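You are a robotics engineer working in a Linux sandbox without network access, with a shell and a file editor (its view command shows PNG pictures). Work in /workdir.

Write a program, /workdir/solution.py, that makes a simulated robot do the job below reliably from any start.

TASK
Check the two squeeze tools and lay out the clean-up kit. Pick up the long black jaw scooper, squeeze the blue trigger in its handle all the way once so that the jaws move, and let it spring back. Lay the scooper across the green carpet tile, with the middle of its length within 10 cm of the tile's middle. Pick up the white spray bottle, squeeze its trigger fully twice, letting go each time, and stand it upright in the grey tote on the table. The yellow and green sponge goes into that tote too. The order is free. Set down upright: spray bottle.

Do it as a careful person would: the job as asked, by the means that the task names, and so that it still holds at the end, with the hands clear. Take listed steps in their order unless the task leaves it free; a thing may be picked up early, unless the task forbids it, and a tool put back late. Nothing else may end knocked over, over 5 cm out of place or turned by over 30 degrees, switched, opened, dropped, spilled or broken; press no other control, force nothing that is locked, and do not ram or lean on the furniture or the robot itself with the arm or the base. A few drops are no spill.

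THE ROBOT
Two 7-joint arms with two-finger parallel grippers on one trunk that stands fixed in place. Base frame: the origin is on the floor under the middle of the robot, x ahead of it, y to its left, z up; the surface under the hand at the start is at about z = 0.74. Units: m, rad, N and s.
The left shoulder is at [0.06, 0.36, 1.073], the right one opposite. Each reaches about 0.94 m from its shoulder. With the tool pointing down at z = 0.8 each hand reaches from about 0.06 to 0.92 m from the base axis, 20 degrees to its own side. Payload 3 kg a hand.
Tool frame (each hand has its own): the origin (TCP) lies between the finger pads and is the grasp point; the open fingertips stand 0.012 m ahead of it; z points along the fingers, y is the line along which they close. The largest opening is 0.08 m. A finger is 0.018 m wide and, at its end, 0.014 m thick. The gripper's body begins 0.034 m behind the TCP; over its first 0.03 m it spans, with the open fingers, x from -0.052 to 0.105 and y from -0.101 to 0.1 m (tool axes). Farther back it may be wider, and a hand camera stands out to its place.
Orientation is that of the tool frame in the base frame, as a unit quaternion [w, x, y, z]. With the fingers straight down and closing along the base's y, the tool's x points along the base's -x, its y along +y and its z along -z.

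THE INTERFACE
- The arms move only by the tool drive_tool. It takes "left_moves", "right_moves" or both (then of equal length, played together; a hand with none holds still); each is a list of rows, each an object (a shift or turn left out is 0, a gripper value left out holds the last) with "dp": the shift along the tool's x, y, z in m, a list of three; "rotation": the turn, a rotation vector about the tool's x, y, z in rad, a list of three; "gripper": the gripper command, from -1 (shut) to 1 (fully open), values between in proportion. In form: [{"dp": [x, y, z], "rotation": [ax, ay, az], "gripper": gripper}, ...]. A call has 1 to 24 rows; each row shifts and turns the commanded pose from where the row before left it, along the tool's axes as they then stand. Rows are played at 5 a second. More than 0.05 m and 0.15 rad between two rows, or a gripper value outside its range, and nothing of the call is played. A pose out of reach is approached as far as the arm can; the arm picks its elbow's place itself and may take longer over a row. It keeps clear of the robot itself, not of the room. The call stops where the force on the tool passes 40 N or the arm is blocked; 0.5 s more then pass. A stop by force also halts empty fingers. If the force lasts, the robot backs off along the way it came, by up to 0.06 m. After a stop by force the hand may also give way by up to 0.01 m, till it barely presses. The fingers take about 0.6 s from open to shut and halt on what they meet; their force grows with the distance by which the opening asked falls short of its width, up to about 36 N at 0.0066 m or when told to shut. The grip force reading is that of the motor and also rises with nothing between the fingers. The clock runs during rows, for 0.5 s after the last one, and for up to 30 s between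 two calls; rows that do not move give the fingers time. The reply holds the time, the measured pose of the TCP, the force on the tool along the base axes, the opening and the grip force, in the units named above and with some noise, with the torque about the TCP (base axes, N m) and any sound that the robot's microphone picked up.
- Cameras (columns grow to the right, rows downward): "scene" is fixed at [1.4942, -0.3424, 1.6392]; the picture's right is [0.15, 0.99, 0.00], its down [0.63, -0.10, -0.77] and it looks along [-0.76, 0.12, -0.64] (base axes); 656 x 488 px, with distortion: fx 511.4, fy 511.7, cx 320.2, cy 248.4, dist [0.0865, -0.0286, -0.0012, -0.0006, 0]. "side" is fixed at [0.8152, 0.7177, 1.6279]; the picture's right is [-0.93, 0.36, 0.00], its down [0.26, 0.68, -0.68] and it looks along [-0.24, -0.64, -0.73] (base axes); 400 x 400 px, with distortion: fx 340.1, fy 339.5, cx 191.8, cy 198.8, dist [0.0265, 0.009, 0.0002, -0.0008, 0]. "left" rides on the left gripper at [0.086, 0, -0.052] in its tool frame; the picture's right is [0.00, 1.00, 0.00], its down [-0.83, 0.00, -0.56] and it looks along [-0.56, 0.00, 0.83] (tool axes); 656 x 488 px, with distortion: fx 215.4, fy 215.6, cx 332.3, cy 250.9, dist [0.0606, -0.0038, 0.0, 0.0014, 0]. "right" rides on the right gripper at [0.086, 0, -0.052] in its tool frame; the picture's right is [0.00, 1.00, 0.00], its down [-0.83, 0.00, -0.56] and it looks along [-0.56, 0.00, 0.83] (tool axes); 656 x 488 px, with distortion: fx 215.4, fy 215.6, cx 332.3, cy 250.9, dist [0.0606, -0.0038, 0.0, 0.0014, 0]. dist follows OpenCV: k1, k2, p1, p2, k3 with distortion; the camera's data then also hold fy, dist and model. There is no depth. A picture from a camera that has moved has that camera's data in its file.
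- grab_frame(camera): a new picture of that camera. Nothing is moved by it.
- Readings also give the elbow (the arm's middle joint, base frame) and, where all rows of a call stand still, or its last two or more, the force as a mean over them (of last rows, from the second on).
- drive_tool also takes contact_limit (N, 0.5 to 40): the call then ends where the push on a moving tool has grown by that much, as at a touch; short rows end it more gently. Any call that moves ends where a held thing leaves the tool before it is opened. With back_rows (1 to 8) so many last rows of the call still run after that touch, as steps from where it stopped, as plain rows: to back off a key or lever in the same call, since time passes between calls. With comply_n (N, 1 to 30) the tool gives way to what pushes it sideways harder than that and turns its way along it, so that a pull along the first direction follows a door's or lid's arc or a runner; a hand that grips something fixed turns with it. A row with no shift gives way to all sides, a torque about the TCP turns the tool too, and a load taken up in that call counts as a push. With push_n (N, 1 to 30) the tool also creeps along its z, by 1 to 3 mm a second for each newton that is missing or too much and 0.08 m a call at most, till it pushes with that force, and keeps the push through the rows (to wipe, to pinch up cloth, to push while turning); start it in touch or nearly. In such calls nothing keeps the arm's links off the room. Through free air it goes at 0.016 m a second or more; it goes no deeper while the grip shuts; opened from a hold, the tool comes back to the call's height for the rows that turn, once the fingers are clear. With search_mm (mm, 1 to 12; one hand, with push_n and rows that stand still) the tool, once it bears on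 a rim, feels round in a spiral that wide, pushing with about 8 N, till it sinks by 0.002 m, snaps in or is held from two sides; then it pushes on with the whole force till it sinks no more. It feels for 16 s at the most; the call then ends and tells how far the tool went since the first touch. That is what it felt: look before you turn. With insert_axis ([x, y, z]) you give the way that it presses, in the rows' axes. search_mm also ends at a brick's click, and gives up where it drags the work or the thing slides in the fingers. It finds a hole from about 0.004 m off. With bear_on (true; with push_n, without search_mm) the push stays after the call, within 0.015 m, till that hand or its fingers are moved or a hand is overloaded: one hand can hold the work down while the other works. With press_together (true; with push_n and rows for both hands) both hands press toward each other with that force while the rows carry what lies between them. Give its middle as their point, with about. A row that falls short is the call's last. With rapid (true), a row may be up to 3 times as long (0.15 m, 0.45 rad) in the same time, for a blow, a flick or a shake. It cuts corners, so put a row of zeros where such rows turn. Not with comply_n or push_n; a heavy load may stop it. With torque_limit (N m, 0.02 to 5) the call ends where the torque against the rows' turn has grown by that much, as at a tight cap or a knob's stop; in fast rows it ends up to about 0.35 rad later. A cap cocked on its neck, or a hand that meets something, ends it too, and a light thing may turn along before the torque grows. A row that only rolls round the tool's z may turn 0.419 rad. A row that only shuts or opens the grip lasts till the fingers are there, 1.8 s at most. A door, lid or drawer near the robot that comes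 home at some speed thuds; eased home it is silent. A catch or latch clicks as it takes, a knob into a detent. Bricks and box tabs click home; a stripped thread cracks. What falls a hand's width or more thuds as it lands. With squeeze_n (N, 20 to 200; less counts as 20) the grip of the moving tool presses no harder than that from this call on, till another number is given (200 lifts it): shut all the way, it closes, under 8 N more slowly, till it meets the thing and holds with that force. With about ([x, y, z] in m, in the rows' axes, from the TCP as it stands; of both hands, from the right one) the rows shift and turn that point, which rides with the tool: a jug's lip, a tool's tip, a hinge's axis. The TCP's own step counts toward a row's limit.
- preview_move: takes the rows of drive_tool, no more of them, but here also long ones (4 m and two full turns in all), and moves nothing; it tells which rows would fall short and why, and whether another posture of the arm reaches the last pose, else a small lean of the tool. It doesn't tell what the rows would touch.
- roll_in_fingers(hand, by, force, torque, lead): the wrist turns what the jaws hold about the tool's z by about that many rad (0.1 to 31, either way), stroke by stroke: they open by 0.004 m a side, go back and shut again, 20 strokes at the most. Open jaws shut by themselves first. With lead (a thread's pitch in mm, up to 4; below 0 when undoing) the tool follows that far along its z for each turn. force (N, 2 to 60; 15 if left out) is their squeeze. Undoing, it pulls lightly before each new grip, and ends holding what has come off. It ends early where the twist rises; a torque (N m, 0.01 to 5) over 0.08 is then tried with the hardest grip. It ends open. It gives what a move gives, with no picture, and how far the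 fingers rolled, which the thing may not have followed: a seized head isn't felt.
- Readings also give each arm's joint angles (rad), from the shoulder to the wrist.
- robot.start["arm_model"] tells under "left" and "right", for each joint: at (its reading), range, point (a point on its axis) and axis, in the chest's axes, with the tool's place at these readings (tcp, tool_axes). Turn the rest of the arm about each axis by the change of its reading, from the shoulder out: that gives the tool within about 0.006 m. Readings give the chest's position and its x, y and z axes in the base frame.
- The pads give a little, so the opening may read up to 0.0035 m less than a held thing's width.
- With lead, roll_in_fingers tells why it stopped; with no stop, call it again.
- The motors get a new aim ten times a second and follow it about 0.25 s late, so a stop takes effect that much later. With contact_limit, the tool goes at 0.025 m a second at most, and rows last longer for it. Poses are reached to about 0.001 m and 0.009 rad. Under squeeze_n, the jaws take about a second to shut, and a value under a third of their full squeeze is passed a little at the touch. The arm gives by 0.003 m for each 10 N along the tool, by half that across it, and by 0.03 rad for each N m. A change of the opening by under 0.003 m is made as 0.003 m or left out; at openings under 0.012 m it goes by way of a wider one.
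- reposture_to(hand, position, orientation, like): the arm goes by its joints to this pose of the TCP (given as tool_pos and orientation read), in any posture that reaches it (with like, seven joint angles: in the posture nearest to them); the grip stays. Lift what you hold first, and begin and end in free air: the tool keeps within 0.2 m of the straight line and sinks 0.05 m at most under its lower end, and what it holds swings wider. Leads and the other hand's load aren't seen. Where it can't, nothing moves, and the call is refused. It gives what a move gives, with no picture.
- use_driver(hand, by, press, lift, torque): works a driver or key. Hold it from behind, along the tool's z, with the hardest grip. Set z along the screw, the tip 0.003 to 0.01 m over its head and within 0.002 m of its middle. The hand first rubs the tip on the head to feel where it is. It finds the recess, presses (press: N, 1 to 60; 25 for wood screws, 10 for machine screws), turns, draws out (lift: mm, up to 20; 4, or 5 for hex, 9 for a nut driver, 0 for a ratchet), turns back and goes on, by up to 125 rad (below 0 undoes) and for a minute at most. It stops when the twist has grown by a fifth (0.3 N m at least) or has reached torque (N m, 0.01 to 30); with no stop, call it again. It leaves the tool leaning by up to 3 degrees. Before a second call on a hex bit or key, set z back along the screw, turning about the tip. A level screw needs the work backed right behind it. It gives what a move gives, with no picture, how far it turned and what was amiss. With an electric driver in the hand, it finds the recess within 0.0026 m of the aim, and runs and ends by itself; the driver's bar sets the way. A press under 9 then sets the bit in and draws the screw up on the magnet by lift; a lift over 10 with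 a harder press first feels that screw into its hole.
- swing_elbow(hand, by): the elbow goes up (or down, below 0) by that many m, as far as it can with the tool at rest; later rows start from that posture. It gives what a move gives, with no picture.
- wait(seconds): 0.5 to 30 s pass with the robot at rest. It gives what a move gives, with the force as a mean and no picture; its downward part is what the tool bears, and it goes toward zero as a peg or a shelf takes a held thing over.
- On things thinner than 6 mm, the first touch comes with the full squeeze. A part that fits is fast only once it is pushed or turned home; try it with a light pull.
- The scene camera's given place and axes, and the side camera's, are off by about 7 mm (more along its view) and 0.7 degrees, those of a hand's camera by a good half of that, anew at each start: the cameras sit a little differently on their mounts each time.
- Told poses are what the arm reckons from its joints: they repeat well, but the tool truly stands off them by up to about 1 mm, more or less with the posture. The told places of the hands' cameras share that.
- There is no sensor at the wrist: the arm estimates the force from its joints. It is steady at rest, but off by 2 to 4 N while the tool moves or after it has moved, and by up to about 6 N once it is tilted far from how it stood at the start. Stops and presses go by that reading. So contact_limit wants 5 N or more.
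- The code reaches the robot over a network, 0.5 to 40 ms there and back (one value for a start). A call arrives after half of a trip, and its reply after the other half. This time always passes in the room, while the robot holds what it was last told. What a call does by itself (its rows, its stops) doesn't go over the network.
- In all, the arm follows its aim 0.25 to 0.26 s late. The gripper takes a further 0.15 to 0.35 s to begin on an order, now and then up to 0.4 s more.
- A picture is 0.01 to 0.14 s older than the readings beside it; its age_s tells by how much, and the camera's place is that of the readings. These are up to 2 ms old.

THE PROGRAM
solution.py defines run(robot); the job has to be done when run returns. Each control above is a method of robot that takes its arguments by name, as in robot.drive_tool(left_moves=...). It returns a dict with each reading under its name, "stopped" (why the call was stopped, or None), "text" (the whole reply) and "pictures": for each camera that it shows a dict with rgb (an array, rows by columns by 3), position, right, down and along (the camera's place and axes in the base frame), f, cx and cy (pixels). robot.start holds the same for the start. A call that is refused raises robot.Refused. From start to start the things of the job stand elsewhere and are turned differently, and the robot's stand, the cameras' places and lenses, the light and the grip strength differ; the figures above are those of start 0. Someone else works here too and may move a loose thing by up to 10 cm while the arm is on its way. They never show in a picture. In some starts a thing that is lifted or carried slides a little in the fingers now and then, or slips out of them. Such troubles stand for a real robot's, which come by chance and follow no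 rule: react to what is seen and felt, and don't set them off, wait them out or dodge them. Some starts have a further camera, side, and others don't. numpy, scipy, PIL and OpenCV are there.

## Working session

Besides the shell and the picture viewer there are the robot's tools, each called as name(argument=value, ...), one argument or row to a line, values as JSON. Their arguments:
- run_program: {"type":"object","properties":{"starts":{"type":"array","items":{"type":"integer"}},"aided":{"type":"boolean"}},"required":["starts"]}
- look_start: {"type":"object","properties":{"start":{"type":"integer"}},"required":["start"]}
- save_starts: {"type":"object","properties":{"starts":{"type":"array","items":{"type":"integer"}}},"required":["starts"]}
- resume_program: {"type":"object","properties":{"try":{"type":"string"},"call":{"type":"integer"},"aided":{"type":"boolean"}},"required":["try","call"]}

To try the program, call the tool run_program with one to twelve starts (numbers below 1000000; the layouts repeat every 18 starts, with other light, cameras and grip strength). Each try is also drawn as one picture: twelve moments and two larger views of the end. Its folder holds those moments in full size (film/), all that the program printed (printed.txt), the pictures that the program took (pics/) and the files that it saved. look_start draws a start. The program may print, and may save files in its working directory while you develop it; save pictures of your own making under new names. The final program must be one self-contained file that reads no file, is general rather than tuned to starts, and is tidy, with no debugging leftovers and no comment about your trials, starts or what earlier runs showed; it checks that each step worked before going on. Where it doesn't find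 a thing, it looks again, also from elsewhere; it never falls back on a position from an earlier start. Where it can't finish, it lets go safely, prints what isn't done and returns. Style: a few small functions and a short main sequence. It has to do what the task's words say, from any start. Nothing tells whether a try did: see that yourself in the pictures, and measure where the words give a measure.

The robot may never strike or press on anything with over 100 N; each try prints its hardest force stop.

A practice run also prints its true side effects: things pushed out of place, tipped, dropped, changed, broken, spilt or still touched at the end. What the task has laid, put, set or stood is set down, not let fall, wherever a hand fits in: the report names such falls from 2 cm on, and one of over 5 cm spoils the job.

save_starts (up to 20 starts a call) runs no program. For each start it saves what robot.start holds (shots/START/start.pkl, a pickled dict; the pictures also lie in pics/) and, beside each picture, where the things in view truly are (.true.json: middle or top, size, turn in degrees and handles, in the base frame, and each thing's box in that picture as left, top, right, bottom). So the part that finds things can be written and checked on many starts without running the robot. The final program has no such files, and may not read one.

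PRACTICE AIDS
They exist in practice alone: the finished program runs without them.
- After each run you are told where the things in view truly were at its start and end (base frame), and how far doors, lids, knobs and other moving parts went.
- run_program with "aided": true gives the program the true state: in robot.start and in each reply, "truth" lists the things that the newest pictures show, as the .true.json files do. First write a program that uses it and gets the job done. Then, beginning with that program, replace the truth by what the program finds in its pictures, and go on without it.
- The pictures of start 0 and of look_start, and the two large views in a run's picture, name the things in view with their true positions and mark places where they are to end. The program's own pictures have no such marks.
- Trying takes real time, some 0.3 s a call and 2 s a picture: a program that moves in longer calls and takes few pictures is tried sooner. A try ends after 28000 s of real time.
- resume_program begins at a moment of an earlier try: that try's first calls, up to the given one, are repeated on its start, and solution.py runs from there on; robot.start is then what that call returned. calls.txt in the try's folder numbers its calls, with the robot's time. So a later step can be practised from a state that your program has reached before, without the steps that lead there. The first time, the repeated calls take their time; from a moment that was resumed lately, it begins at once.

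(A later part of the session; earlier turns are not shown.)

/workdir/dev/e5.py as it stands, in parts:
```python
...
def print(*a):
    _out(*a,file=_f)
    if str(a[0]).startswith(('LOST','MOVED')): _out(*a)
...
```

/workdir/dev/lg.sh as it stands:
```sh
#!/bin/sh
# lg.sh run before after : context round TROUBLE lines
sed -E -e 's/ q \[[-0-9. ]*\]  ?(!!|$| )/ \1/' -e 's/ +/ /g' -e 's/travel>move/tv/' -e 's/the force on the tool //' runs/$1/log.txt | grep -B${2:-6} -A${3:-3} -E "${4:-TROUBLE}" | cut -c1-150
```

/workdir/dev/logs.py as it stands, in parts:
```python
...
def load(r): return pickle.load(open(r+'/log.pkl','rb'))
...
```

```bash
cd /workdir; grep -E '^ *[0-9.]+ #[0-9]+ l ' runs/017_start28/log.txt | sed -E 's/ w0.* q / q /; s/ +/ /g' | head -60 | cut -c1-150; echo; dev/lg.sh 017_start30 3 1 | head -70
```

```text
 1.8 #1 l survey>withdraw>withdraw>grip [0.617 0.187 1.161] q [ 0.2 0.1 0.1 1.8 -0. 1.3 0.3] 
 4.3 #2 l survey>withdraw>withdraw [0.419 0.55 1.2 ] q [-0.1 -0.5 -0.3 2.2 -0.2 1.4 -0.3] 
 22.2 #13 l survey>look_from>travel>move [0.686 0.131 1.248] q [ 0.3 0.4 0.1 1. -0.1 1.7 0.4] 
 24.3 #15 l survey>look_from>travel>move [0.478 0. 1.218] q [0.4 0.2 0.2 1.4 0.2 1.9 0.7] 
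 27.6 #17 l survey>look_from>travel>move [0.48 0.419 1.218] q [ 0. -0.2 -0.1 1.8 -0.1 1.9 -0.1] 
 30.1 #19 l survey>withdraw>grip [0.48 0.42 1.218] q [ 0. -0.2 -0.1 1.8 -0.1 1.9 -0.1] 
 31.6 #20 l survey>withdraw [0.419 0.55 1.199] q [-0. -0.5 -0.3 2.2 -0.2 1.4 -0.3] 
 42.9 #21 l do_sponge>fetch_bottle>approach>travel>move [0.448 0.113 1.109] q [ 0.8 -0.4 -0.1 2.4 -0.4 0.9 -1.9] 
 46.8 #23 l do_sponge>fetch_bottle>take>take>move [0.446 0.114 1.029] q [ 0.8 -0.2 -0.3 2.4 -0.1 0.9 -2.1] 
 48.7 #24 l do_sponge>fetch_bottle>take>take>move [0.446 0.114 0.994] q [ 0.8 -0.2 -0.3 2.5 -0.1 0.8 -2.1] 
 51.0 #25 l do_sponge>fetch_bottle>take>take>grip [0.446 0.114 0.994] q [ 0.8 -0.2 -0.3 2.5 -0.1 0.8 -2.1] 
 52.3 #26 l do_sponge>fetch_bottle>carry>move [0.446 0.114 1.053] q [ 0.8 -0.3 -0.2 2.4 -0.1 1. -2.1] 
 55.2 #27 l do_sponge>fetch_bottle>carry>move [ 0.418 -0.16 1.053] q [ 1. 0.3 -0.1 1.8 0. 1.1 -1.8] 
 59.8 #28 l do_sponge>fetch_bottle>carry>move [ 0.421 -0.16 1.054] q [ 1.3 0.3 -0.3 1.8 0.1 1.1 0.9] 
 61.6 #29 l do_sponge>set_down>carry>move [ 0.42 -0.161 1.024] q [ 1.3 0.3 -0.3 1.8 0.1 1.1 0.9] 
 63.9 #30 l do_sponge>set_down [ 0.421 -0.16 0.995] q [ 1.3 0.3 -0.3 1.8 0.1 1. 0.9] !! the force on the tool changed by as much as was 
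 64.9 #31 l do_sponge>set_down [ 0.42 -0.16 0.994] q [ 1.3 0.3 -0.3 1.8 0.1 1. 0.9] !! the force on the tool changed by as much as was 
 67.4 #32 l do_sponge>set_down>grip [ 0.421 -0.16 0.994] q [ 1.3 0.3 -0.3 1.8 0.1 1. 0.9] 
 68.6 #33 l do_sponge>approach>travel>move [ 0.42 -0.16 1.09] q [ 1.2 0.3 -0.3 1.7 0.1 1.2 0.9] 
 72.9 #34 l do_sponge>approach>travel>move [0.461 0.341 1.091] q [ 1. -0.8 -0.8 2.5 -0.8 1.2 -1.6] 
 73.6 #35 l do_sponge>approach>travel>move [0.461 0.341 1.06 ] q [ 1. -0.7 -0.8 2.6 -0.8 1.1 -1.6] 
 84.8 #37 l do_sponge>take>take>move [0.464 0.34 0.799] q [ 2. -0.5 -2.2 2.6 -1. 0.4 -1.5] 
 86.7 #38 l do_sponge>take>take>move [0.462 0.34 0.763] q [ 2.2 -0.6 -2.4 2.6 -1.2 0.4 -1.4] 
 88.8 #39 l do_sponge>take>take>grip [0.461 0.34 0.764] q [ 2.2 -0.6 -2.3 2.6 -1.2 0.4 -1.4] 
 91.2 #40 l do_sponge>carry>move [0.463 0.343 1.07 ] q [ 1. -0.7 -0.9 2.5 -0.6 1.2 -1.8] 
 94.5 #41 l do_sponge>carry>move [0.757 0.093 1.07 ] q [ 2.9 -1. -2. 1.1 -0.7 1.5 -1.2] 
 105.7 #43 l do_sponge>put_in_tote>set_down>carry>move [0.755 0.093 0.808] q [ 2.8 -1.3 -2.2 1.3 -0.9 1.1 -1.2] 
 107.4 #44 l do_sponge>put_in_tote>set_down [0.757 0.092 0.778] q [ 2.9 -1.3 -2.2 1.2 -0.9 1. -1.2] 
 109.5 #45 l do_sponge>put_in_tote>set_down>grip [0.757 0.092 0.778] q [ 2.9 -1.3 -2.2 1.2 -0.9 1.1 -1.2] 
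 111.7 #46 l do_sponge>approach>travel>move [0.756 0.092 1.091] q [ 2.9 -1.1 -1.8 1. -0.8 1.6 -1.2] 
 112.4 #47 l do_sponge>approach>travel>move [0.756 0.092 1.09 ] q [ 2.9 -1.2 -1.6 1. -1.1 1.7 -1.1] 
 113.1 #48 l do_sponge>approach>travel>move [0.756 0.094 1.085] q [ 2.9 -1.2 -1.6 1. -1.1 1.7 -1.1] 
 117.0 #50 l do_bottle>fetch_bottle>approach>travel>move [ 0.461 -0.128 1.106] q [ 2.9 -0.7 -1.6 1.8 -1. 1.3 -1.5] 
 118.7 #52 l do_bottle>fetch_bottle>take>take>move [ 0.46 -0.129 1.105] q [ 2.9 -0.7 -1.6 1.8 -1. 1.3 -1.5] 
 120.4 #53 l survey>withdraw>withdraw>grip [ 0.46 -0.13 1.105] q [ 2.9 -0.7 -1.6 1.8 -1. 1.3 -1.5] 
 125.7 #54 l survey>withdraw>withdraw [0.42 0.55 1.204] q [ 0.9 -1. -0.9 2.1 -0.7 1.8 0.2] 
 140.8 #63 l survey>look_from>travel>move [0.711 0.182 1.247] q [ 2.8 -0.7 -2. 0.9 -0.7 1.8 0.5] 
 142.7 #65 l survey>look_from>travel>move [0.504 0.049 1.217] q [ 2.6 -0.5 -1.7 1.4 -0.2 1.9 0.9] 
 145.3 #67 l survey>look_from>travel>move [0.502 0.472 1.218] q [ 1.5 -0.7 -1.3 1.7 -0.5 2.1 0.3] 
 147.0 #69 l survey>withdraw>grip [0.502 0.471 1.218] q [ 1.5 -0.7 -1.3 1.7 -0.5 2.1 0.3] 
 148.2 #70 l survey>withdraw [0.42 0.548 1.201] q [ 1. -1.1 -0.9 2.1 -0.8 1.8 0.3] 
 159.1 #71 l do_bottle>fetch_bottle>approach>travel>move [ 0.425 -0.129 1.113] q [ 2.8 -0.7 -1.5 1.9 -1.1 1.4 -1.4] 
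 159.8 #72 l do_bottle>fetch_bottle>approach>travel>move [ 0.426 -0.135 1.112] q [ 2.9 -0.6 -1.6 1.8 -1. 1.3 -1.5] 
 160.7 #74 l do_bottle>fetch_bottle>take>take>move [ 0.426 -0.135 1.111] q [ 2.9 -0.6 -1.6 1.9 -1. 1.3 -1.5] 
 162.4 #75 l survey>withdraw>withdraw>grip [ 0.426 -0.135 1.111] q [ 2.9 -0.6 -1.6 1.9 -1. 1.3 -1.5] 
 167.7 #76 l survey>withdraw>withdraw [0.424 0.551 1.198] q [ 0.9 -1. -0.9 2.1 -0.7 1.7 0.2] 
 182.5 #85 l survey>look_from>travel>move [0.659 0.079 1.248] q [ 2.9 -0.8 -1.7 1. -0.8 1.9 0.8] 
 184.8 #87 l survey>look_from>travel>move [ 0.455 -0.048 1.22 ] q [ 2.9 -0.8 -1.5 1.3 -0.5 1.9 1.3] 
 187.3 #89 l survey>look_from>travel>move [0.456 0.369 1.219] q [ 1.8 -1.1 -1. 1.8 -0.6 2.2 0.9] 
 189.1 #91 l survey>withdraw>grip [0.457 0.369 1.219] q [ 1.8 -1.1 -1. 1.8 -0.6 2.2 0.9] 
 190.6 #92 l survey>withdraw [0.421 0.55 1.2 ] q [ 1.4 -1.5 -0.8 2.1 -1. 2.2 0.5] 
 201.3 #93 l do_bottle>fetch_bottle>approach>travel>move [ 0.426 -0.102 1.114] q [ 2.8 -1.1 -1.3 1.9 -1.3 1.7 -1.3] 
 204.2 #94 l do_bottle>fetch_bottle>approach>travel>move [ 0.425 -0.156 1.106] q [ 2.1 0.3 -1.2 1.9 -0. 0.9 -2.2] 
 208.0 #96 l do_bottle>fetch_bottle>take>take>move [ 0.421 -0.157 1.029] q [ 1.8 0.4 -0.9 1.8 0.4 1.1 -2.4] 
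 209.9 #97 l do_bottle>fetch_bottle>take>take>move [ 0.421 -0.157 0.994] q [ 1.7 0.5 -0.9 1.8 0.4 1. -2.4] 
 212.7 #98 l do_bottle>fetch_bottle>take>take>grip [ 0.421 -0.157 0.994] q [ 1.7 0.5 -0.9 1.8 0.4 1. -2.4] 
 214.0 #99 l do_bottle>fetch_bottle>carry>move [ 0.421 -0.157 1.054] q [ 1.8 0.4 -0.9 1.8 0.4 1.2 -2.4] 
 214.7 #100 l do_bottle>fetch_bottle>carry>move [ 0.42 -0.16 1.055] q [ 1.8 0.4 -0.9 1.7 0.3 1.2 -2.4] 
 215.6 #101 l do_bottle>fetch_bottle>carry>move [ 0.419 -0.16 1.053] q [ 1.8 0.4 -0.9 1.7 0.4 1.2 -2.4] 
 256.7 #125 l do_bottle>carry>move [ 0.42 -0.159 1.204] q [ 1.7 0.4 -0.9 1.4 0.3 1.5 -2.3] 

 102.1 #48 pic 10 right do_bottle>check_bottle>inspect_bottle>look
 102.1 fit xzY d [0.662 0. 0.463] rot [ 0. -0.2 -0. ] q0.37
 102.9 #49 r do_bottle>check_bottle>move [ 0.434 -0.265 1.014] w0.0799 g0 F [1 0 1] !! the held thing left the tool; the commanded pose 
 102.9 TROUBLE stopped in row 2 (left hand): the held thing left the tool; the commanded pose is now the measured one
 104.6 #50 r survey>withdraw>withdraw>grip [ 0.434 -0.265 1.014] w0.0799 g0 F [1 0 0] 
--
 161.1 find fallen bottle [0.439 0.071] 100 moved 0.001 margin 0.29 q 0.49 other 0.10
 163.7 #83 l do_bottle>raise_bottle>grip [0.44 0.071 0.949] w0.0459 g0 F [-1 0 0] 
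 167.3 #84 l do_bottle>raise_bottle>take>take>move [0.441 0.07 0.885] w0.0459 g0 F [0 0 0] !! changed by as much as was 
 167.3 TROUBLE stopped in row 3 (left hand): changed by as much as was asked; the commanded pose now lies on the row's line, as far along as the tool 
 169.4 #85 l survey>withdraw>withdraw>grip [0.44 0.071 0.885] w0.0760 g0 F [-2 1 3] 
--
 213.6 find fallen bottle [0.44 0.071] 100 moved 0.001 margin 0.30 q 0.50 other 0.10
 216.2 #113 l do_bottle>raise_bottle>grip [0.439 0.071 0.949] w0.0459 g0 F [-1 0 0] 
 219.7 #114 l do_bottle>raise_bottle>take>take>move [0.44 0.07 0.885] w0.0459 g0 F [-2 0 1] !! changed by as much as was 
 219.7 TROUBLE stopped in row 3 (left hand): changed by as much as was asked; the commanded pose now lies on the row's line, as far along as the tool 
 221.8 #115 l survey>withdraw>withdraw>grip [0.44 0.07 0.886] w0.0760 g0 F [0 0 2] 
--
 266.5 find fallen bottle [0.44 0.072] 100 moved 0.001 margin 0.29 q 0.49 other 0.10
 269.2 #143 l do_bottle>raise_bottle>grip [0.437 0.07 0.949] w0.0459 g0 F [1 1 0] 
 272.8 #144 l do_bottle>raise_bottle>take>take>move [0.439 0.07 0.885] w0.0459 g0 F [-4 3 7] !! changed by as much as was 
 272.8 TROUBLE stopped in row 3 (left hand): changed by as much as was asked; the commanded pose now lies on the row's line, as far along as the tool 
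 275.0 #145 l survey>withdraw>withdraw>grip [0.439 0.071 0.886] w0.0760 g0 F [-1 -1 4] 
--
 321.5 find fallen bottle [0.439 0.071] 100 moved 0.001 margin 0.28 q 0.49 other 0.10
 324.0 #173 l do_bottle>raise_bottle>grip [0.441 0.071 0.949] w0.0459 g0 F [-1 -1 0] 
 327.6 #174 l do_bottle>raise_bottle>take>take>move [0.44 0.071 0.885] w0.0459 g0 F [ 0 -1 0] !! changed by as much as was 
 327.6 TROUBLE stopped in row 3 (left hand): changed by as much as was asked; the commanded pose now lies on the row's line, as far along as the tool 
 330.2 #175 l survey>withdraw>withdraw>grip [0.44 0.07 0.885] w0.0760 g0 F [-2 0 0] 
--
 372.0 find fallen bottle [0.44 0.071] 100 moved 0.001 margin 0.29 q 0.49 other 0.10
 374.7 #203 l do_bottle>raise_bottle>grip [0.441 0.071 0.949] w0.0459 g0 F [-1 -1 0] 
 378.3 #204 l do_bottle>raise_bottle>take>take>move [0.441 0.07 0.884] w0.0459 g0 F [-1 0 2] !! changed by as much as was 
 378.3 TROUBLE stopped in row 3 (left hand): changed by as much as was asked; the commanded pose now lies on the row's line, as far along as the tool 
 380.4 #205 l survey>withdraw>withdraw>grip [0.44 0.07 0.886] w0.0760 g0 F [-2 1 3] 
--
 533.0 find fallen bottle [0.441 0.072] 100 moved 0.001 margin 0.27 q 0.47 other 0.10
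 535.5 #292 l do_bottle>raise_bottle>grip [0.443 0.072 0.95 ] w0.0461 g0 F [-1 0 -1] 
 539.2 #293 l do_bottle>raise_bottle>take>take>move [0.443 0.07 0.885] w0.0461 g0 F [-2 1 3] !! changed by as much as was 
 539.2 TROUBLE stopped in row 3 (left hand): changed by as much as was asked; the commanded pose now lies on the row's line, as far along as the tool 
 541.3 #294 l survey>withdraw>withdraw>grip [0.442 0.07 0.885] w0.0760 g0 F [-1 0 3] 
--
 583.8 find fallen bottle [0.441 0.072] 100 moved 0.002 margin 0.29 q 0.49 other 0.10
 586.4 #322 l do_bottle>raise_bottle>grip [0.442 0.071 0.95 ] w0.0461 g0 F [-1 0 0] 
 590.1 #323 l do_bottle>raise_bottle>take>take>move [0.443 0.071 0.885] w0.0461 g0 F [-1 0 3] !! changed by as much as was 
 590.1 TROUBLE stopped in row 3 (left hand): changed by as much as was asked; the commanded pose now lies on the row's line, as far along as the tool 
 592.2 #324 l survey>withdraw>withdraw>grip [0.443 0.071 0.886] w0.0760 g0 F [0 0 4] 
--
 640.1 find fallen bottle [0.441 0.071] 100 moved 0.001 margin 0.30 q 0.50 other 0.10
 642.7 #352 l do_bottle>raise_bottle>grip [0.443 0.07 0.95 ] w0.0461 g0 F [-1 -1 0] 
 646.4 #353 l do_bottle>raise_bottle>take>take>move [0.442 0.069 0.885] w0.0461 g0 F [-2 -1 2] !! changed by as much as was 
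 646.4 TROUBLE stopped in row 3 (left hand): changed by as much as was asked; the commanded pose now lies on the row's line, as far along as the tool 
 648.5 #354 l survey>withdraw>withdraw>grip [0.442 0.069 0.885] w0.0760 g0 F [-1 1 4] 
--
 691.7 find fallen bottle [0.441 0.072] 100 moved 0.001 margin 0.29 q 0.49 other 0.10
 694.4 #382 l do_bottle>raise_bottle>grip [0.441 0.071 0.949] w0.0461 g0 F [ 0 -2 1] 
 698.1 #383 l do_bottle>raise_bottle>take>take>move [0.443 0.07 0.885] w0.0461 g0 F [-2 1 2] !! changed by as much as was 
 698.1 TROUBLE stopped in row 3 (left hand): changed by as much as was asked; the commanded pose now lies on the row's line, as far along as the tool 
 700.2 #384 l survey>withdraw>withdraw>grip [0.443 0.07 0.885] w0.0760 g0 F [0 0 2] 
--
 743.4 find fallen bottle [0.442 0.071] 100 moved 0.000 margin 0.30 q 0.50 other 0.10
 746.0 #412 l do_bottle>raise_bottle>grip [0.442 0.071 0.949] w0.0461 g0 F [-2 -1 1] 
 749.7 #413 l do_bottle>raise_bottle>take>take>move [0.443 0.07 0.884] w0.0461 g0 F [-4 1 4] !! changed by as much as was 
 749.7 TROUBLE stopped in row 3 (left hand): changed by as much as was asked; the commanded pose now lies on the row's line, as far along as the tool 
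 752.3 #414 l survey>withdraw>withdraw>grip [0.443 0.07 0.884] w0.0760 g0 F [-1 -1 1] 
--
 792.4 find fallen bottle [0.441 0.072] 100 moved 0.001 margin 0.29 q 0.49 other 0.10
 794.9 #442 l do_bottle>raise_bottle>grip [0.442 0.071 0.949] w0.0461 g0 F [-1 0 0] 
 798.6 #443 l do_bottle>raise_bottle>take>take>move [0.442 0.072 0.885] w0.0461 g0 F [-1 0 1] !! changed by as much as was 
 798.6 TROUBLE stopped in row 3 (left hand): changed by as much as was asked; the commanded pose now lies on the row's line, as far along as the tool 
```

```bash
cd /workdir; python - <<'E'
import pickle
s=pickle.load(open('shots/0/start.pkl','rb'))
for h in ('left','right'):
    m=s['arm_model'][h]
    print(h, m if not isinstance(m,dict) else {k:(v if k!='joints' else None) for k,v in m.items()})
    if isinstance(m,dict) and 'joints' in m:
        for j in m['joints']: print(j)
E
```

```text
left {'at': [0.36826, -0.25709, 0.14469, 1.91515, 0.03665, 1.48126, 0.50475], 'range': [[-2.86234, 2.86234], [-1.72788, 1.72788], [-2.86234, 2.86234], [0.10472, 3.03687], [-2.86234, 2.86234], [-0.57596, 3.12414], [-3.64774, 2.07694]], 'point': [[0.06, 0.36, 0.0], [0.06, 0.36, 0.0], [-0.0149, 0.3889, 0.3056], [0.0544, 0.3494, 0.3264], [0.3942, 0.1581, 0.374], [0.3942, 0.1581, 0.374], [0.4711, 0.1156, 0.267]], 'axis': [[0.0, 0.0, -1.0], [0.3599, 0.933, 0.0], [0.2372, -0.0915, -0.9672], [0.4863, 0.873, 0.0367], [-0.8717, 0.4818, 0.0898], [0.4838, 0.8752, 0.0001], [0.0003, -0.0003, 1.0]], 'slides': [False, False, False, False, False, False, False], 'tcp': [0.4711, 0.1156, 0.167], 'tool_axes': [[-1.0, 0.0002, 0.0003], [0.0002, 1.0, 0.0003], [-0.0003, 0.0003, -1.0]]}
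right {'at': [0.09198, -0.05236, 0.05027, 1.90293, 0.00244, 1.29015, 0.14085], 'range': [[-2.86234, 2.86234], [-1.72788, 1.72788], [-2.86234, 2.86234], [0.10472, 3.03687], [-2.86234, 2.86234], [-0.57596, 3.12414], [-3.64774, 2.07694]], 'point': [[0.06, -0.36, 0.0], [0.06, -0.36, 0.0], [0.0435, -0.3615, 0.3156], [0.1251, -0.3498, 0.3199], [0.513, -0.2943, 0.2931], [0.513, -0.2943, 0.2931], [0.6002, -0.2819, 0.1862]], 'axis': [[0.0, 0.0, 1.0], [-0.0919, 0.9958, 0.0], [-0.0521, -0.0048, 0.9986], [-0.1418, 0.9899, -0.0026], [0.9515, 0.1355, -0.2762], [-0.1411, 0.99, -0.0003], [0.0008, -0.0002, -1.0]], 'slides': [False, False, False, False, False, False, False], 'tcp': [0.6003, -0.282, 0.0862], 'tool_axes': [[-1.0, -0.0007, -0.0008], [-0.0007, 1.0, -0.0002], [0.0008, -0.0002, -1.0]]}
```

```bash
cd /workdir; grep -B14 -A8 TROUBLE runs/017_start7/log.txt | sed -E 's/ +/ /g; s/travel>move/tv/' | cut -c1-170; for r in runs/017_*; do echo -n "$r "; grep -E '^ *[0-9.]+ #[0-9]+ l ' $r/log.txt | sed -E 's/.* q \[ *([-0-9.]+) +([-0-9.]+) +([-0-9.]+).*/\1 \2 \3/' | awk 'BEGIN{a=9;b=-9;c=9;d=-9}{if($1<a)a=$1;if($1>b)b=$1;if($3<c)c=$3;if($3>d)d=$3}END{printf "L q1 %s..%s q3 %s..%s  ",a,b,c,d}';  grep -E '^ *[0-9.]+ #[0-9]+ r ' $r/log.txt | sed -E 's/.* q \[ *([-0-9.]+) +([-0-9.]+) +([-0-9.]+).*/\1 \2 \3/' | awk 'BEGIN{a=9;b=-9;c=9;d=-9}{if($1<a)a=$1;if($1>b)b=$1;if($3<c)c=$3;if($3>d)d=$3}END{printf "R q1 %s..%s q3 %s..%s\n",a,b,c,d}'; done
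```

```text
 218.0 #108 l do_scooper>check_scooper>move [ 0.406 -0.112 0.885] w0.0798 g0 F [-1 0 -1] q [ 1. 0.4 -0.1 1.9 -0.1 0.9 1. ] 
 219.4 #109 l do_scooper>check_scooper>move [ 0.406 -0.097 0.883] w0.0800 g1 F [ 0 -10 0] q [ 1. 0.4 -0.1 2. -0.1 0.9 1. ] 
 220.9 #110 l do_scooper>check_scooper>move [ 0.406 -0.092 0.864] w0.0800 g1 F [ 0 -11 1] q [0.9 0.4 0. 2.2 0.1 0.5 0.8] 
 223.1 #111 l do_scooper>check_scooper>squeeze>grip [ 0.406 -0.092 0.864] w0.0737 g7 F [ -1 -10 2] q [0.9 0.4 0. 2.2 0.1 0.5 0.8] 
 224.7 #112 l do_scooper>check_scooper>squeeze>grip [ 0.406 -0.089 0.863] w0.0679 g9 F [ 0 -8 2] q [0.9 0.4 0. 2.2 0.1 0.5 0.8] 
 225.9 #113 l do_scooper>check_scooper>squeeze>grip [ 0.406 -0.086 0.863] w0.0629 g10 F [ 0 -10 1] q [0.9 0.3 0. 2.2 0.2 0.5 0.8] 
 228.1 #114 l do_scooper>check_scooper>squeeze>grip [ 0.406 -0.082 0.862] w0.0490 g20 F [ 0 -4 0] q [0.9 0.3 0. 2.2 0.2 0.5 0.8] 
 229.8 #115 l do_scooper>check_scooper>squeeze>grip [ 0.406 -0.081 0.862] w0.0490 g21 F [ 0 -4 0] q [0.9 0.3 0. 2.2 0.1 0.5 0.8] 
 231.9 #116 l do_scooper>check_scooper>squeeze>grip [ 0.406 -0.084 0.863] w0.0800 g0 F [ 2 -12 1] q [0.9 0.3 0. 2.2 0.1 0.5 0.8] 
 232.9 #117 l do_scooper>check_scooper>squeeze>move [ 0.406 -0.091 0.864] w0.0800 g0 F [ 2 -8 1] q [0.9 0.4 0. 2.2 0.2 0.5 0.8] 
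 234.2 #118 l do_scooper>check_scooper>move [ 0.406 -0.095 0.882] w0.0800 g0 F [ 0 -10 0] q [ 1. 0.4 -0.1 2. -0.1 0.9 1. ] 
 235.3 #119 l do_scooper>check_scooper>move [ 0.407 -0.106 0.885] w0.0800 g0 F [ 0 0 -1] q [ 1. 0.4 -0.1 2. -0.1 0.9 1. ] 
 237.0 #120 l do_scooper>check_scooper>move [ 0.407 -0.108 0.919] w0.0800 g0 F [-1 0 -1] q [ 1. 0.4 -0.1 1.9 -0.1 1. 1. ] 
 239.9 #121 l do_scooper>look_from>tv [ 0.407 -0.108 1.032] w0.0800 g0 F [ 0 0 -1] q [-0.1 0.7 1.3 1.8 -0.7 1.4 1.4] 
 239.9 TROUBLE the left hand fell short of its goal
 241.6 #122 l survey>withdraw>withdraw>grip [ 0.406 -0.108 1.032] w0.0800 g0 F [1 0 0] q [-0.1 0.7 1.3 1.8 -0.7 1.4 1.4] 
 242.4 #123 l survey>withdraw>withdraw [ 0.406 -0.108 1.032] w0.0800 g0 F [ 1 0 -1] q [-0.1 0.7 1.3 1.8 -0.7 1.4 1.4] 
 243.1 #124 l survey>withdraw>withdraw [ 0.406 -0.108 1.032] w0.0800 g0 F [1 0 0] q [-0.1 0.7 1.3 1.8 -0.7 1.4 1.4] 
 244.8 #125 l survey>withdraw>withdraw>grip [ 0.406 -0.108 1.032] w0.0800 g0 F [1 0 0] q [-0.1 0.7 1.3 1.8 -0.7 1.4 1.4] 
 248.5 #126 l survey>withdraw>withdraw [0.42 0.55 1.2 ] w0.0800 g0 F [ 0 -1 -1] q [-1.9 1.4 2.3 2.1 -1. 2.1 0.4] 
 249.2 #127 r survey>withdraw>withdraw [ 0.41 -0.462 0.901] w0.0099 g20 F [-1 -1 -5] q [ 1.7 0.9 -1.7 2.8 1.1 0.9 -1. ] 
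 251.4 #128 r survey>withdraw>withdraw [ 0.591 -0.493 0.901] w0.0099 g21 F [-1 0 -4] q [ 1.1 0.9 -1.4 2.2 1. 1. -0.9] 
 256.3 #129 r survey>withdraw>withdraw [ 0.591 -0.495 0.792] w0.0099 g20 F [-1 0 -4] q [ 0.9 1. -1.1 2.1 1.2 0.8 -1. ] 
runs/017_start11 L q1 0...1. q3 -0.5..0.3  R q1 -0.2..0.5 q3 -0.9..0.3
runs/017_start12 L q1 -0...1.1 q3 -0.6..0.2  R q1 -0.2..1. q3 -1.2..0.2
runs/017_start19 L q1 0.1..1. q3 -0.5..0.2  R q1 -0.3..0.6 q3 -0.9..0.3
runs/017_start22 L q1 0.3..1.7 q3 -1.3..0.3  R q1 -0.2..0.8 q3 -1...0.2
runs/017_start23 L q1 -0.2..1.1 q3 -0.5..0.2  R q1 -0.2..0.9 q3 -1.2..0.2
runs/017_start24 L q1 -0.3..0.6 q3 -0.4..1.  R q1 -0.1..1.6 q3 -1.6..0.1
runs/017_start25 L q1 0.1..1.2 q3 -0.6..0.2  R q1 -0.3..0.8 q3 -1.1..0.2
runs/017_start27 L q1 0.1..1.6 q3 -1.1..0.1  R q1 -0.2..0.8 q3 -1...0.2
runs/017_start28 L q1 -0.1..2.9 q3 -2.6..0.2  R q1 -0.2..1. q3 -1.2..0.2
runs/017_start30 L q1 0...2.9 q3 -2...0.1  R q1 -0.4..0.8 q3 -1.1..0.4
runs/017_start31 L q1 -0.1..1. q3 -0.6..0.2  R q1 -0.3..0.7 q3 -0.9..0.3
runs/017_start7 L q1 -1.9..1.1 q3 -0.3..2.3  R q1 -0.1..1.8 q3 -2.4..0.2
```

```bash
cd /workdir; for h in l r; do echo $h; grep -hE "^ *[0-9.]+ #[0-9]+ $h .*\[ ?0\.4[12][0-9]? +-?0\.5[45][0-9]? +1\.(2|19)" runs/017_*/log.txt | sed -E 's/.* q (\[[^]]*\]).*/\1/; s/ +/ /g; s/\[ /[/; s/-0\. /0. /g' | sort | uniq -c | sort -rn | awk '{printf "%s; ", $0}' | sed -E 's/ +/ /g'; echo; done; grep -E 'do_scooper>set_down' runs/017_start30/log.txt runs/017_start31/log.txt | cut -c1-140; cat dev/t_neck.py
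```

```text
l
 11 [0. -0.5 -0.4 2.2 -0.2 1.4 -0.3]; 7 [0.3 -0.6 -0.6 2.2 -0.3 1.5 -0.2]; 6 [0.2 -0.6 -0.5 2.2 -0.3 1.4 -0.2]; 6 [0.1 -0.6 -0.5 2.2 -0.2 1.4 -0.3]; 5 [0.6 -0.8 -0.8 2.2 -0.5 1.6 0. ]; 5 [-0.1 -0.5 -0.3 2.2 -0.2 1.4 -0.3]; 4 [0.4 -0.7 -0.7 2.2 -0.4 1.5 -0.1]; 3 [0.5 -0.7 -0.7 2.2 -0.4 1.5 -0.1]; 2 [0.9 -1. -0.9 2.2 -0.7 1.7 0.2]; 2 [0.8 -0.9 -0.9 2.2 -0.7 1.7 0.1]; 2 [0.8 -0.9 -0.9 2.2 -0.6 1.7 0.1]; 2 [0.7 -0.9 -0.8 2.2 -0.6 1.6 0.1]; 2 [0.4 -0.6 -0.6 2.2 -0.4 1.5 -0.1]; 2 [0.2 -0.6 -0.6 2.2 -0.3 1.5 -0.2]; 2 [0. -0.5 -0.3 2.2 -0.2 1.4 -0.3]; 2 [-0.3 -0.5 -0.1 2.2 -0.1 1.4 -0.4]; 1 [1.9 0.6 -2.6 2.2 0.3 1.5 -0.8]; 1 [1.9 0.6 -2.5 2.2 0.3 1.5 -0.8]; 1 [1.4 -1.5 -0.8 2.1 -1. 2.2 0.5]; 1 [1.1 -1.2 -0.9 2.1 -0.9 1.9 0.3]; 1 [1. -1.1 -0.9 2.1 -0.8 1.8 0.3]; 1 [0.9 -1. -0.9 2.1 -0.7 1.8 0.2]; 1 [0.9 -1. -0.9 2.1 -0.7 1.7 0.2]; 1 [0.8 -0.9 -0.8 2.2 -0.6 1.6 0.1]; 1 [0.7 -0.8 -0.8 2.2 -0.6 1.6 0.1]; 1 [0.4 -0.6 -0.7 2.2 -0.4 1.5 -0.1]; 1 [0.4 -0.6 -0.6 2.2 -0.4 1.5 -0.2]; 1 [0.2 -0.6 -0.6 2.2 -0.3 1.4 -0.2]; 1 [0.2 -0.6 -0.5 2.2 -0.3 1.4 -0.3]; 1 [0.1 -0.6 -0.5 2.2 -0.2 1.4 -0.2]; 1 [0.1 -0.6 -0.4 2.2 -0.2 1.4 -0.3]; 1 [0.1 -0.5 -0.4 2.2 -0.2 1.4 -0.3]; 1 [-1.9 1.4 2.3 2.1 -1. 2.1 0.5]; 1 [-1.9 1.4 2.3 2.1 -1. 2.1 0.4]; 1 [-1.8 1.5 2.3 2.1 -1. 2.1 0.5]; 1 [-1.8 1.4 2.3 2.1 -1. 2.1 0.5]; 
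r
 35 [-0.2 -0.5 -0.2 2.2 -0.1 1.4 -0.4]; 16 [-0.1 -0.5 -0.3 2.2 -0.1 1.4 -0.4]; 8 [-0.3 -0.5 -0.2 2.2 -0.1 1.4 -0.4]; 5 [-0.2 -0.5 -0.3 2.2 -0.1 1.4 -0.4]; 4 [-0.1 -0.5 -0.3 2.2 -0.1 1.4 -0.3]; 3 [-0.1 -0.5 -0.3 2.2 -0.2 1.4 -0.3]; 2 [1.4 0.9 -2.3 2.2 0.6 1.6 -1.1]; 1 [1.6 0.8 -2.4 2.2 0.5 1.6 -1. ]; 1 [1.6 0.8 -2.4 2.2 0.5 1.5 -1. ]; 1 [1.5 0.8 -2.3 2.2 0.6 1.6 -1. ]; 1 [-0.4 -0.5 0. 2.2 0. 1.4 -0.5]; 1 [-0.4 -0.5 -0.1 2.2 0. 1.4 -0.5]; 1 [-0.4 -0.5 -0.1 2.2 -0.1 1.4 -0.4]; 1 [-0.3 -0.5 -0.1 2.2 -0.1 1.4 -0.4]; 
runs/017_start30/log.txt: 477.9 #258 r do_scooper>set_down>carry>move [ 0.524 -0.465  0.822] w0.0103 g21 F [-1  0 -4] q [-0.2  0.3 -0.   2.5
runs/017_start30/log.txt: 479.2 #259 r do_scooper>set_down [ 0.524 -0.465  0.812] w0.0104 g21 F [ 0  0 -4] q [-0.2  0.3 -0.   2.5 -0.3  0.4 
runs/017_start30/log.txt: 480.1 #260 r do_scooper>set_down [ 0.524 -0.465  0.812] w0.0104 g21 F [ 0  0 -3] q [-0.2  0.3 -0.   2.5 -0.3  0.3 
runs/017_start30/log.txt: 482.3 #261 r do_scooper>set_down>grip [ 0.524 -0.465  0.812] w0.0394 g0 F [-1  1  0] q [-0.2  0.3 -0.   2.5 -0.3  
runs/017_start31/log.txt: 304.7 #154 r do_scooper>set_down>carry>move [ 0.415 -0.473  0.82 ] w0.0099 g27 F [ 0  0 -4] q [-0.3  0.1 -0.1  2.8
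runs/017_start31/log.txt: 306.9 #155 r do_scooper>set_down [ 0.415 -0.473  0.791] w0.0099 g28 F [ 0  0 -4] q [-0.2  0.2 -0.1  2.8 -0.5  0.1 
runs/017_start31/log.txt: 307.9 #156 r do_scooper>set_down [ 0.415 -0.473  0.791] w0.0099 g27 F [-1  0 -5] q [-0.2  0.2 -0.1  2.8 -0.5  0.1 
runs/017_start31/log.txt: 310.0 #157 r do_scooper>set_down>grip [ 0.415 -0.473  0.791] w0.0398 g0 F [-1  0 -1] q [-0.2  0.2 -0.1  2.8 -0.5  
from off import *
import types
rng=np.random.default_rng(0); res=Counter(); pts=[]
for s in range(18):
    st=pickle.load(open(f'/workdir/shots/{s}/start.pkl','rb')); b=Bench(types.SimpleNamespace(start=st)); b.seen=truth(s)
    for k in range(14):
        f=flat(rng.uniform(.3,.85),rng.uniform(-.4,.3),rng.uniform(-3.14,3.14))
        o=f(box(np.linspace(-192,78,9),(-40,40),(0,))); g=gaps(o,TOTE,b[TOTE])
        if g.min()<0 and g.max()>-.015: continue
        r=[neck_grasp(b,h,f)[1] for h in (b.left,b.right)]; res['in' if g.max()<0 else 'out', 'L' if r[0]>0 else 'R' if r[1]>0 else 'none']+=1
    for h in (b.left,b.right):
        def over(spot): return Pose([*spot.p[:2],.932],downward(h.bearing(spot)+.3*h.side+np.pi,1.35))
        sp=free_spot(b,lambda s_: min(np.linalg.norm(s_.p-h.shoulder)-.62,arm_gap(h,over(s_),TOTE,b[TOTE]))); print(s,h.name,sp.p[:2],round(arm_gap(h,over(sp),TOTE,b[TOTE]),3),end='  ')
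    print(free_spot(b,lambda s_: low_way_gap(b,b[BOTTLE],s_)+.015).p[:2])
print(res)
```

```bash
cd /workdir; grep -hE 'raise_bottle>(set_down|take>take>grip)' runs/01[2-6]_*/log.txt | sed -E 's/ +/ /g' | cut -c1-100 | head -40; grep -hE 'put_in_tote>set_down>grip' runs/017_*/log.txt | sed -E 's/ +/ /g' | cut -c1-80 | awk '{print $4,$6,$7,$8}' | sort | head -30
```

```text
 157.2 #83 l do_bottle>raise_bottle>take>take>grip [0.264 0.025 0.768] w0.0304 g44 F [0 1 0] q [-1. 
 175.9 #88 l do_bottle>raise_bottle>set_down>carry>carry>move [ 0.422 -0.161 0.962] w0.0305 g45 F [-
 178.2 #89 l do_bottle>raise_bottle>set_down [ 0.42 -0.161 0.929] w0.0305 g44 F [-2 0 -5] q [ 0.4 0.
 179.1 #90 l do_bottle>raise_bottle>set_down [ 0.42 -0.161 0.929] w0.0305 g44 F [-2 0 -4] q [ 0.4 0.
 181.2 #91 l do_bottle>raise_bottle>set_down>grip [ 0.42 -0.161 0.929] w0.0476 g0 F [-3 -1 -2] q [ 0
 165.8 #90 l do_bottle>raise_bottle>take>take>grip [0.529 0.053 0.769] w0.0307 g21 F [ 1 -1 1] q [ 0
 181.8 #94 l do_bottle>raise_bottle>set_down>carry>carry>move [ 0.42 -0.16 0.962] w0.0307 g21 F [ 1 
 184.1 #95 l do_bottle>raise_bottle>set_down [ 0.42 -0.16 0.931] w0.0307 g20 F [ 1 0 -2] q [ 2.4 1.3
 185.1 #96 l do_bottle>raise_bottle>set_down [ 0.42 -0.161 0.931] w0.0307 g21 F [ 0 0 -1] q [ 2.4 1.
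 187.2 #97 l do_bottle>raise_bottle>set_down>grip [ 0.42 -0.161 0.931] w0.0426 g0 F [0 0 3] q [ 2.4 
 327.3 #171 l do_bottle>raise_bottle>take>take>grip [0.235 0.031 0.769] w0.0299 g20 F [0 0 0] q [ 2.
 346.5 #176 l do_bottle>raise_bottle>set_down>carry>carry>move [ 0.42 -0.161 0.961] w0.0290 g21 F [ 
 348.6 #177 l do_bottle>raise_bottle>set_down [ 0.42 -0.16 0.936] w0.0290 g21 F [-1 1 -2] q [ 1.4 0.
 349.6 #178 l do_bottle>raise_bottle>set_down [ 0.42 -0.161 0.937] w0.0290 g21 F [ 0 0 -1] q [ 1.4 0
 351.7 #179 l do_bottle>raise_bottle>set_down>grip [ 0.42 -0.161 0.937] w0.0429 g0 F [0 0 3] q [ 1.4
 160.7 #85 l do_bottle>raise_bottle>take>take>grip [ 0.342 -0.355 0.768] w0.0302 g41 F [0 1 0] q [-1
 177.8 #90 l do_bottle>raise_bottle>set_down>carry>carry>move [ 0.42 -0.12 0.961] w0.0299 g41 F [ 0 
 180.1 #91 l do_bottle>raise_bottle>set_down [ 0.421 -0.121 0.931] w0.0299 g42 F [-1 3 -9] q [-1.4 -
 181.0 #92 l do_bottle>raise_bottle>set_down [ 0.42 -0.121 0.931] w0.0299 g41 F [ -1 2 -10] q [-1.4 
 183.2 #93 l do_bottle>raise_bottle>set_down>grip [ 0.42 -0.121 0.931] w0.0429 g0 F [-2 2 -5] q [-1.
do_bottle>put_in_tote>set_down>grip 0.008 0.998] w0.0800
do_bottle>put_in_tote>set_down>grip 0.013 0.998] w0.0800
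do_bottle>put_in_tote>set_down>grip 0.073 0.999] w0.0800
do_bottle>put_in_tote>set_down>grip 0.08 0.998] w0.0796
do_bottle>put_in_tote>set_down>grip 0.092 0.998] w0.0800
do_bottle>put_in_tote>set_down>grip 0.104 1. ]
do_bottle>put_in_tote>set_down>grip 0.137 0.998] w0.0797
do_bottle>put_in_tote>set_down>grip 0.137 0.998] w0.0798
do_bottle>put_in_tote>set_down>grip 0.138 0.998] w0.0799
do_bottle>put_in_tote>set_down>grip 0.189 0.998] w0.0799
do_bottle>put_in_tote>set_down>grip 0.22 0.999] w0.0799
do_sponge>put_in_tote>set_down>grip 0.027 0.774] w0.0800
do_sponge>put_in_tote>set_down>grip 0.072 0.778] w0.0799
do_sponge>put_in_tote>set_down>grip 0.086 0.77 ]
do_sponge>put_in_tote>set_down>grip 0.092 0.778] w0.0798
do_sponge>put_in_tote>set_down>grip 0.106 0.773] w0.0798
do_sponge>put_in_tote>set_down>grip 0.112 0.777] w0.0799
do_sponge>put_in_tote>set_down>grip 0.112 0.778] w0.0799
do_sponge>put_in_tote>set_down>grip 0.113 0.77 ]
do_sponge>put_in_tote>set_down>grip 0.128 0.774] w0.0800
do_sponge>put_in_tote>set_down>grip 0.171 0.774] w0.0800
do_sponge>put_in_tote>set_down>grip 0.179 0.769] w0.0797
do_sponge>put_in_tote>set_down>grip 0.179 0.77 ]
```

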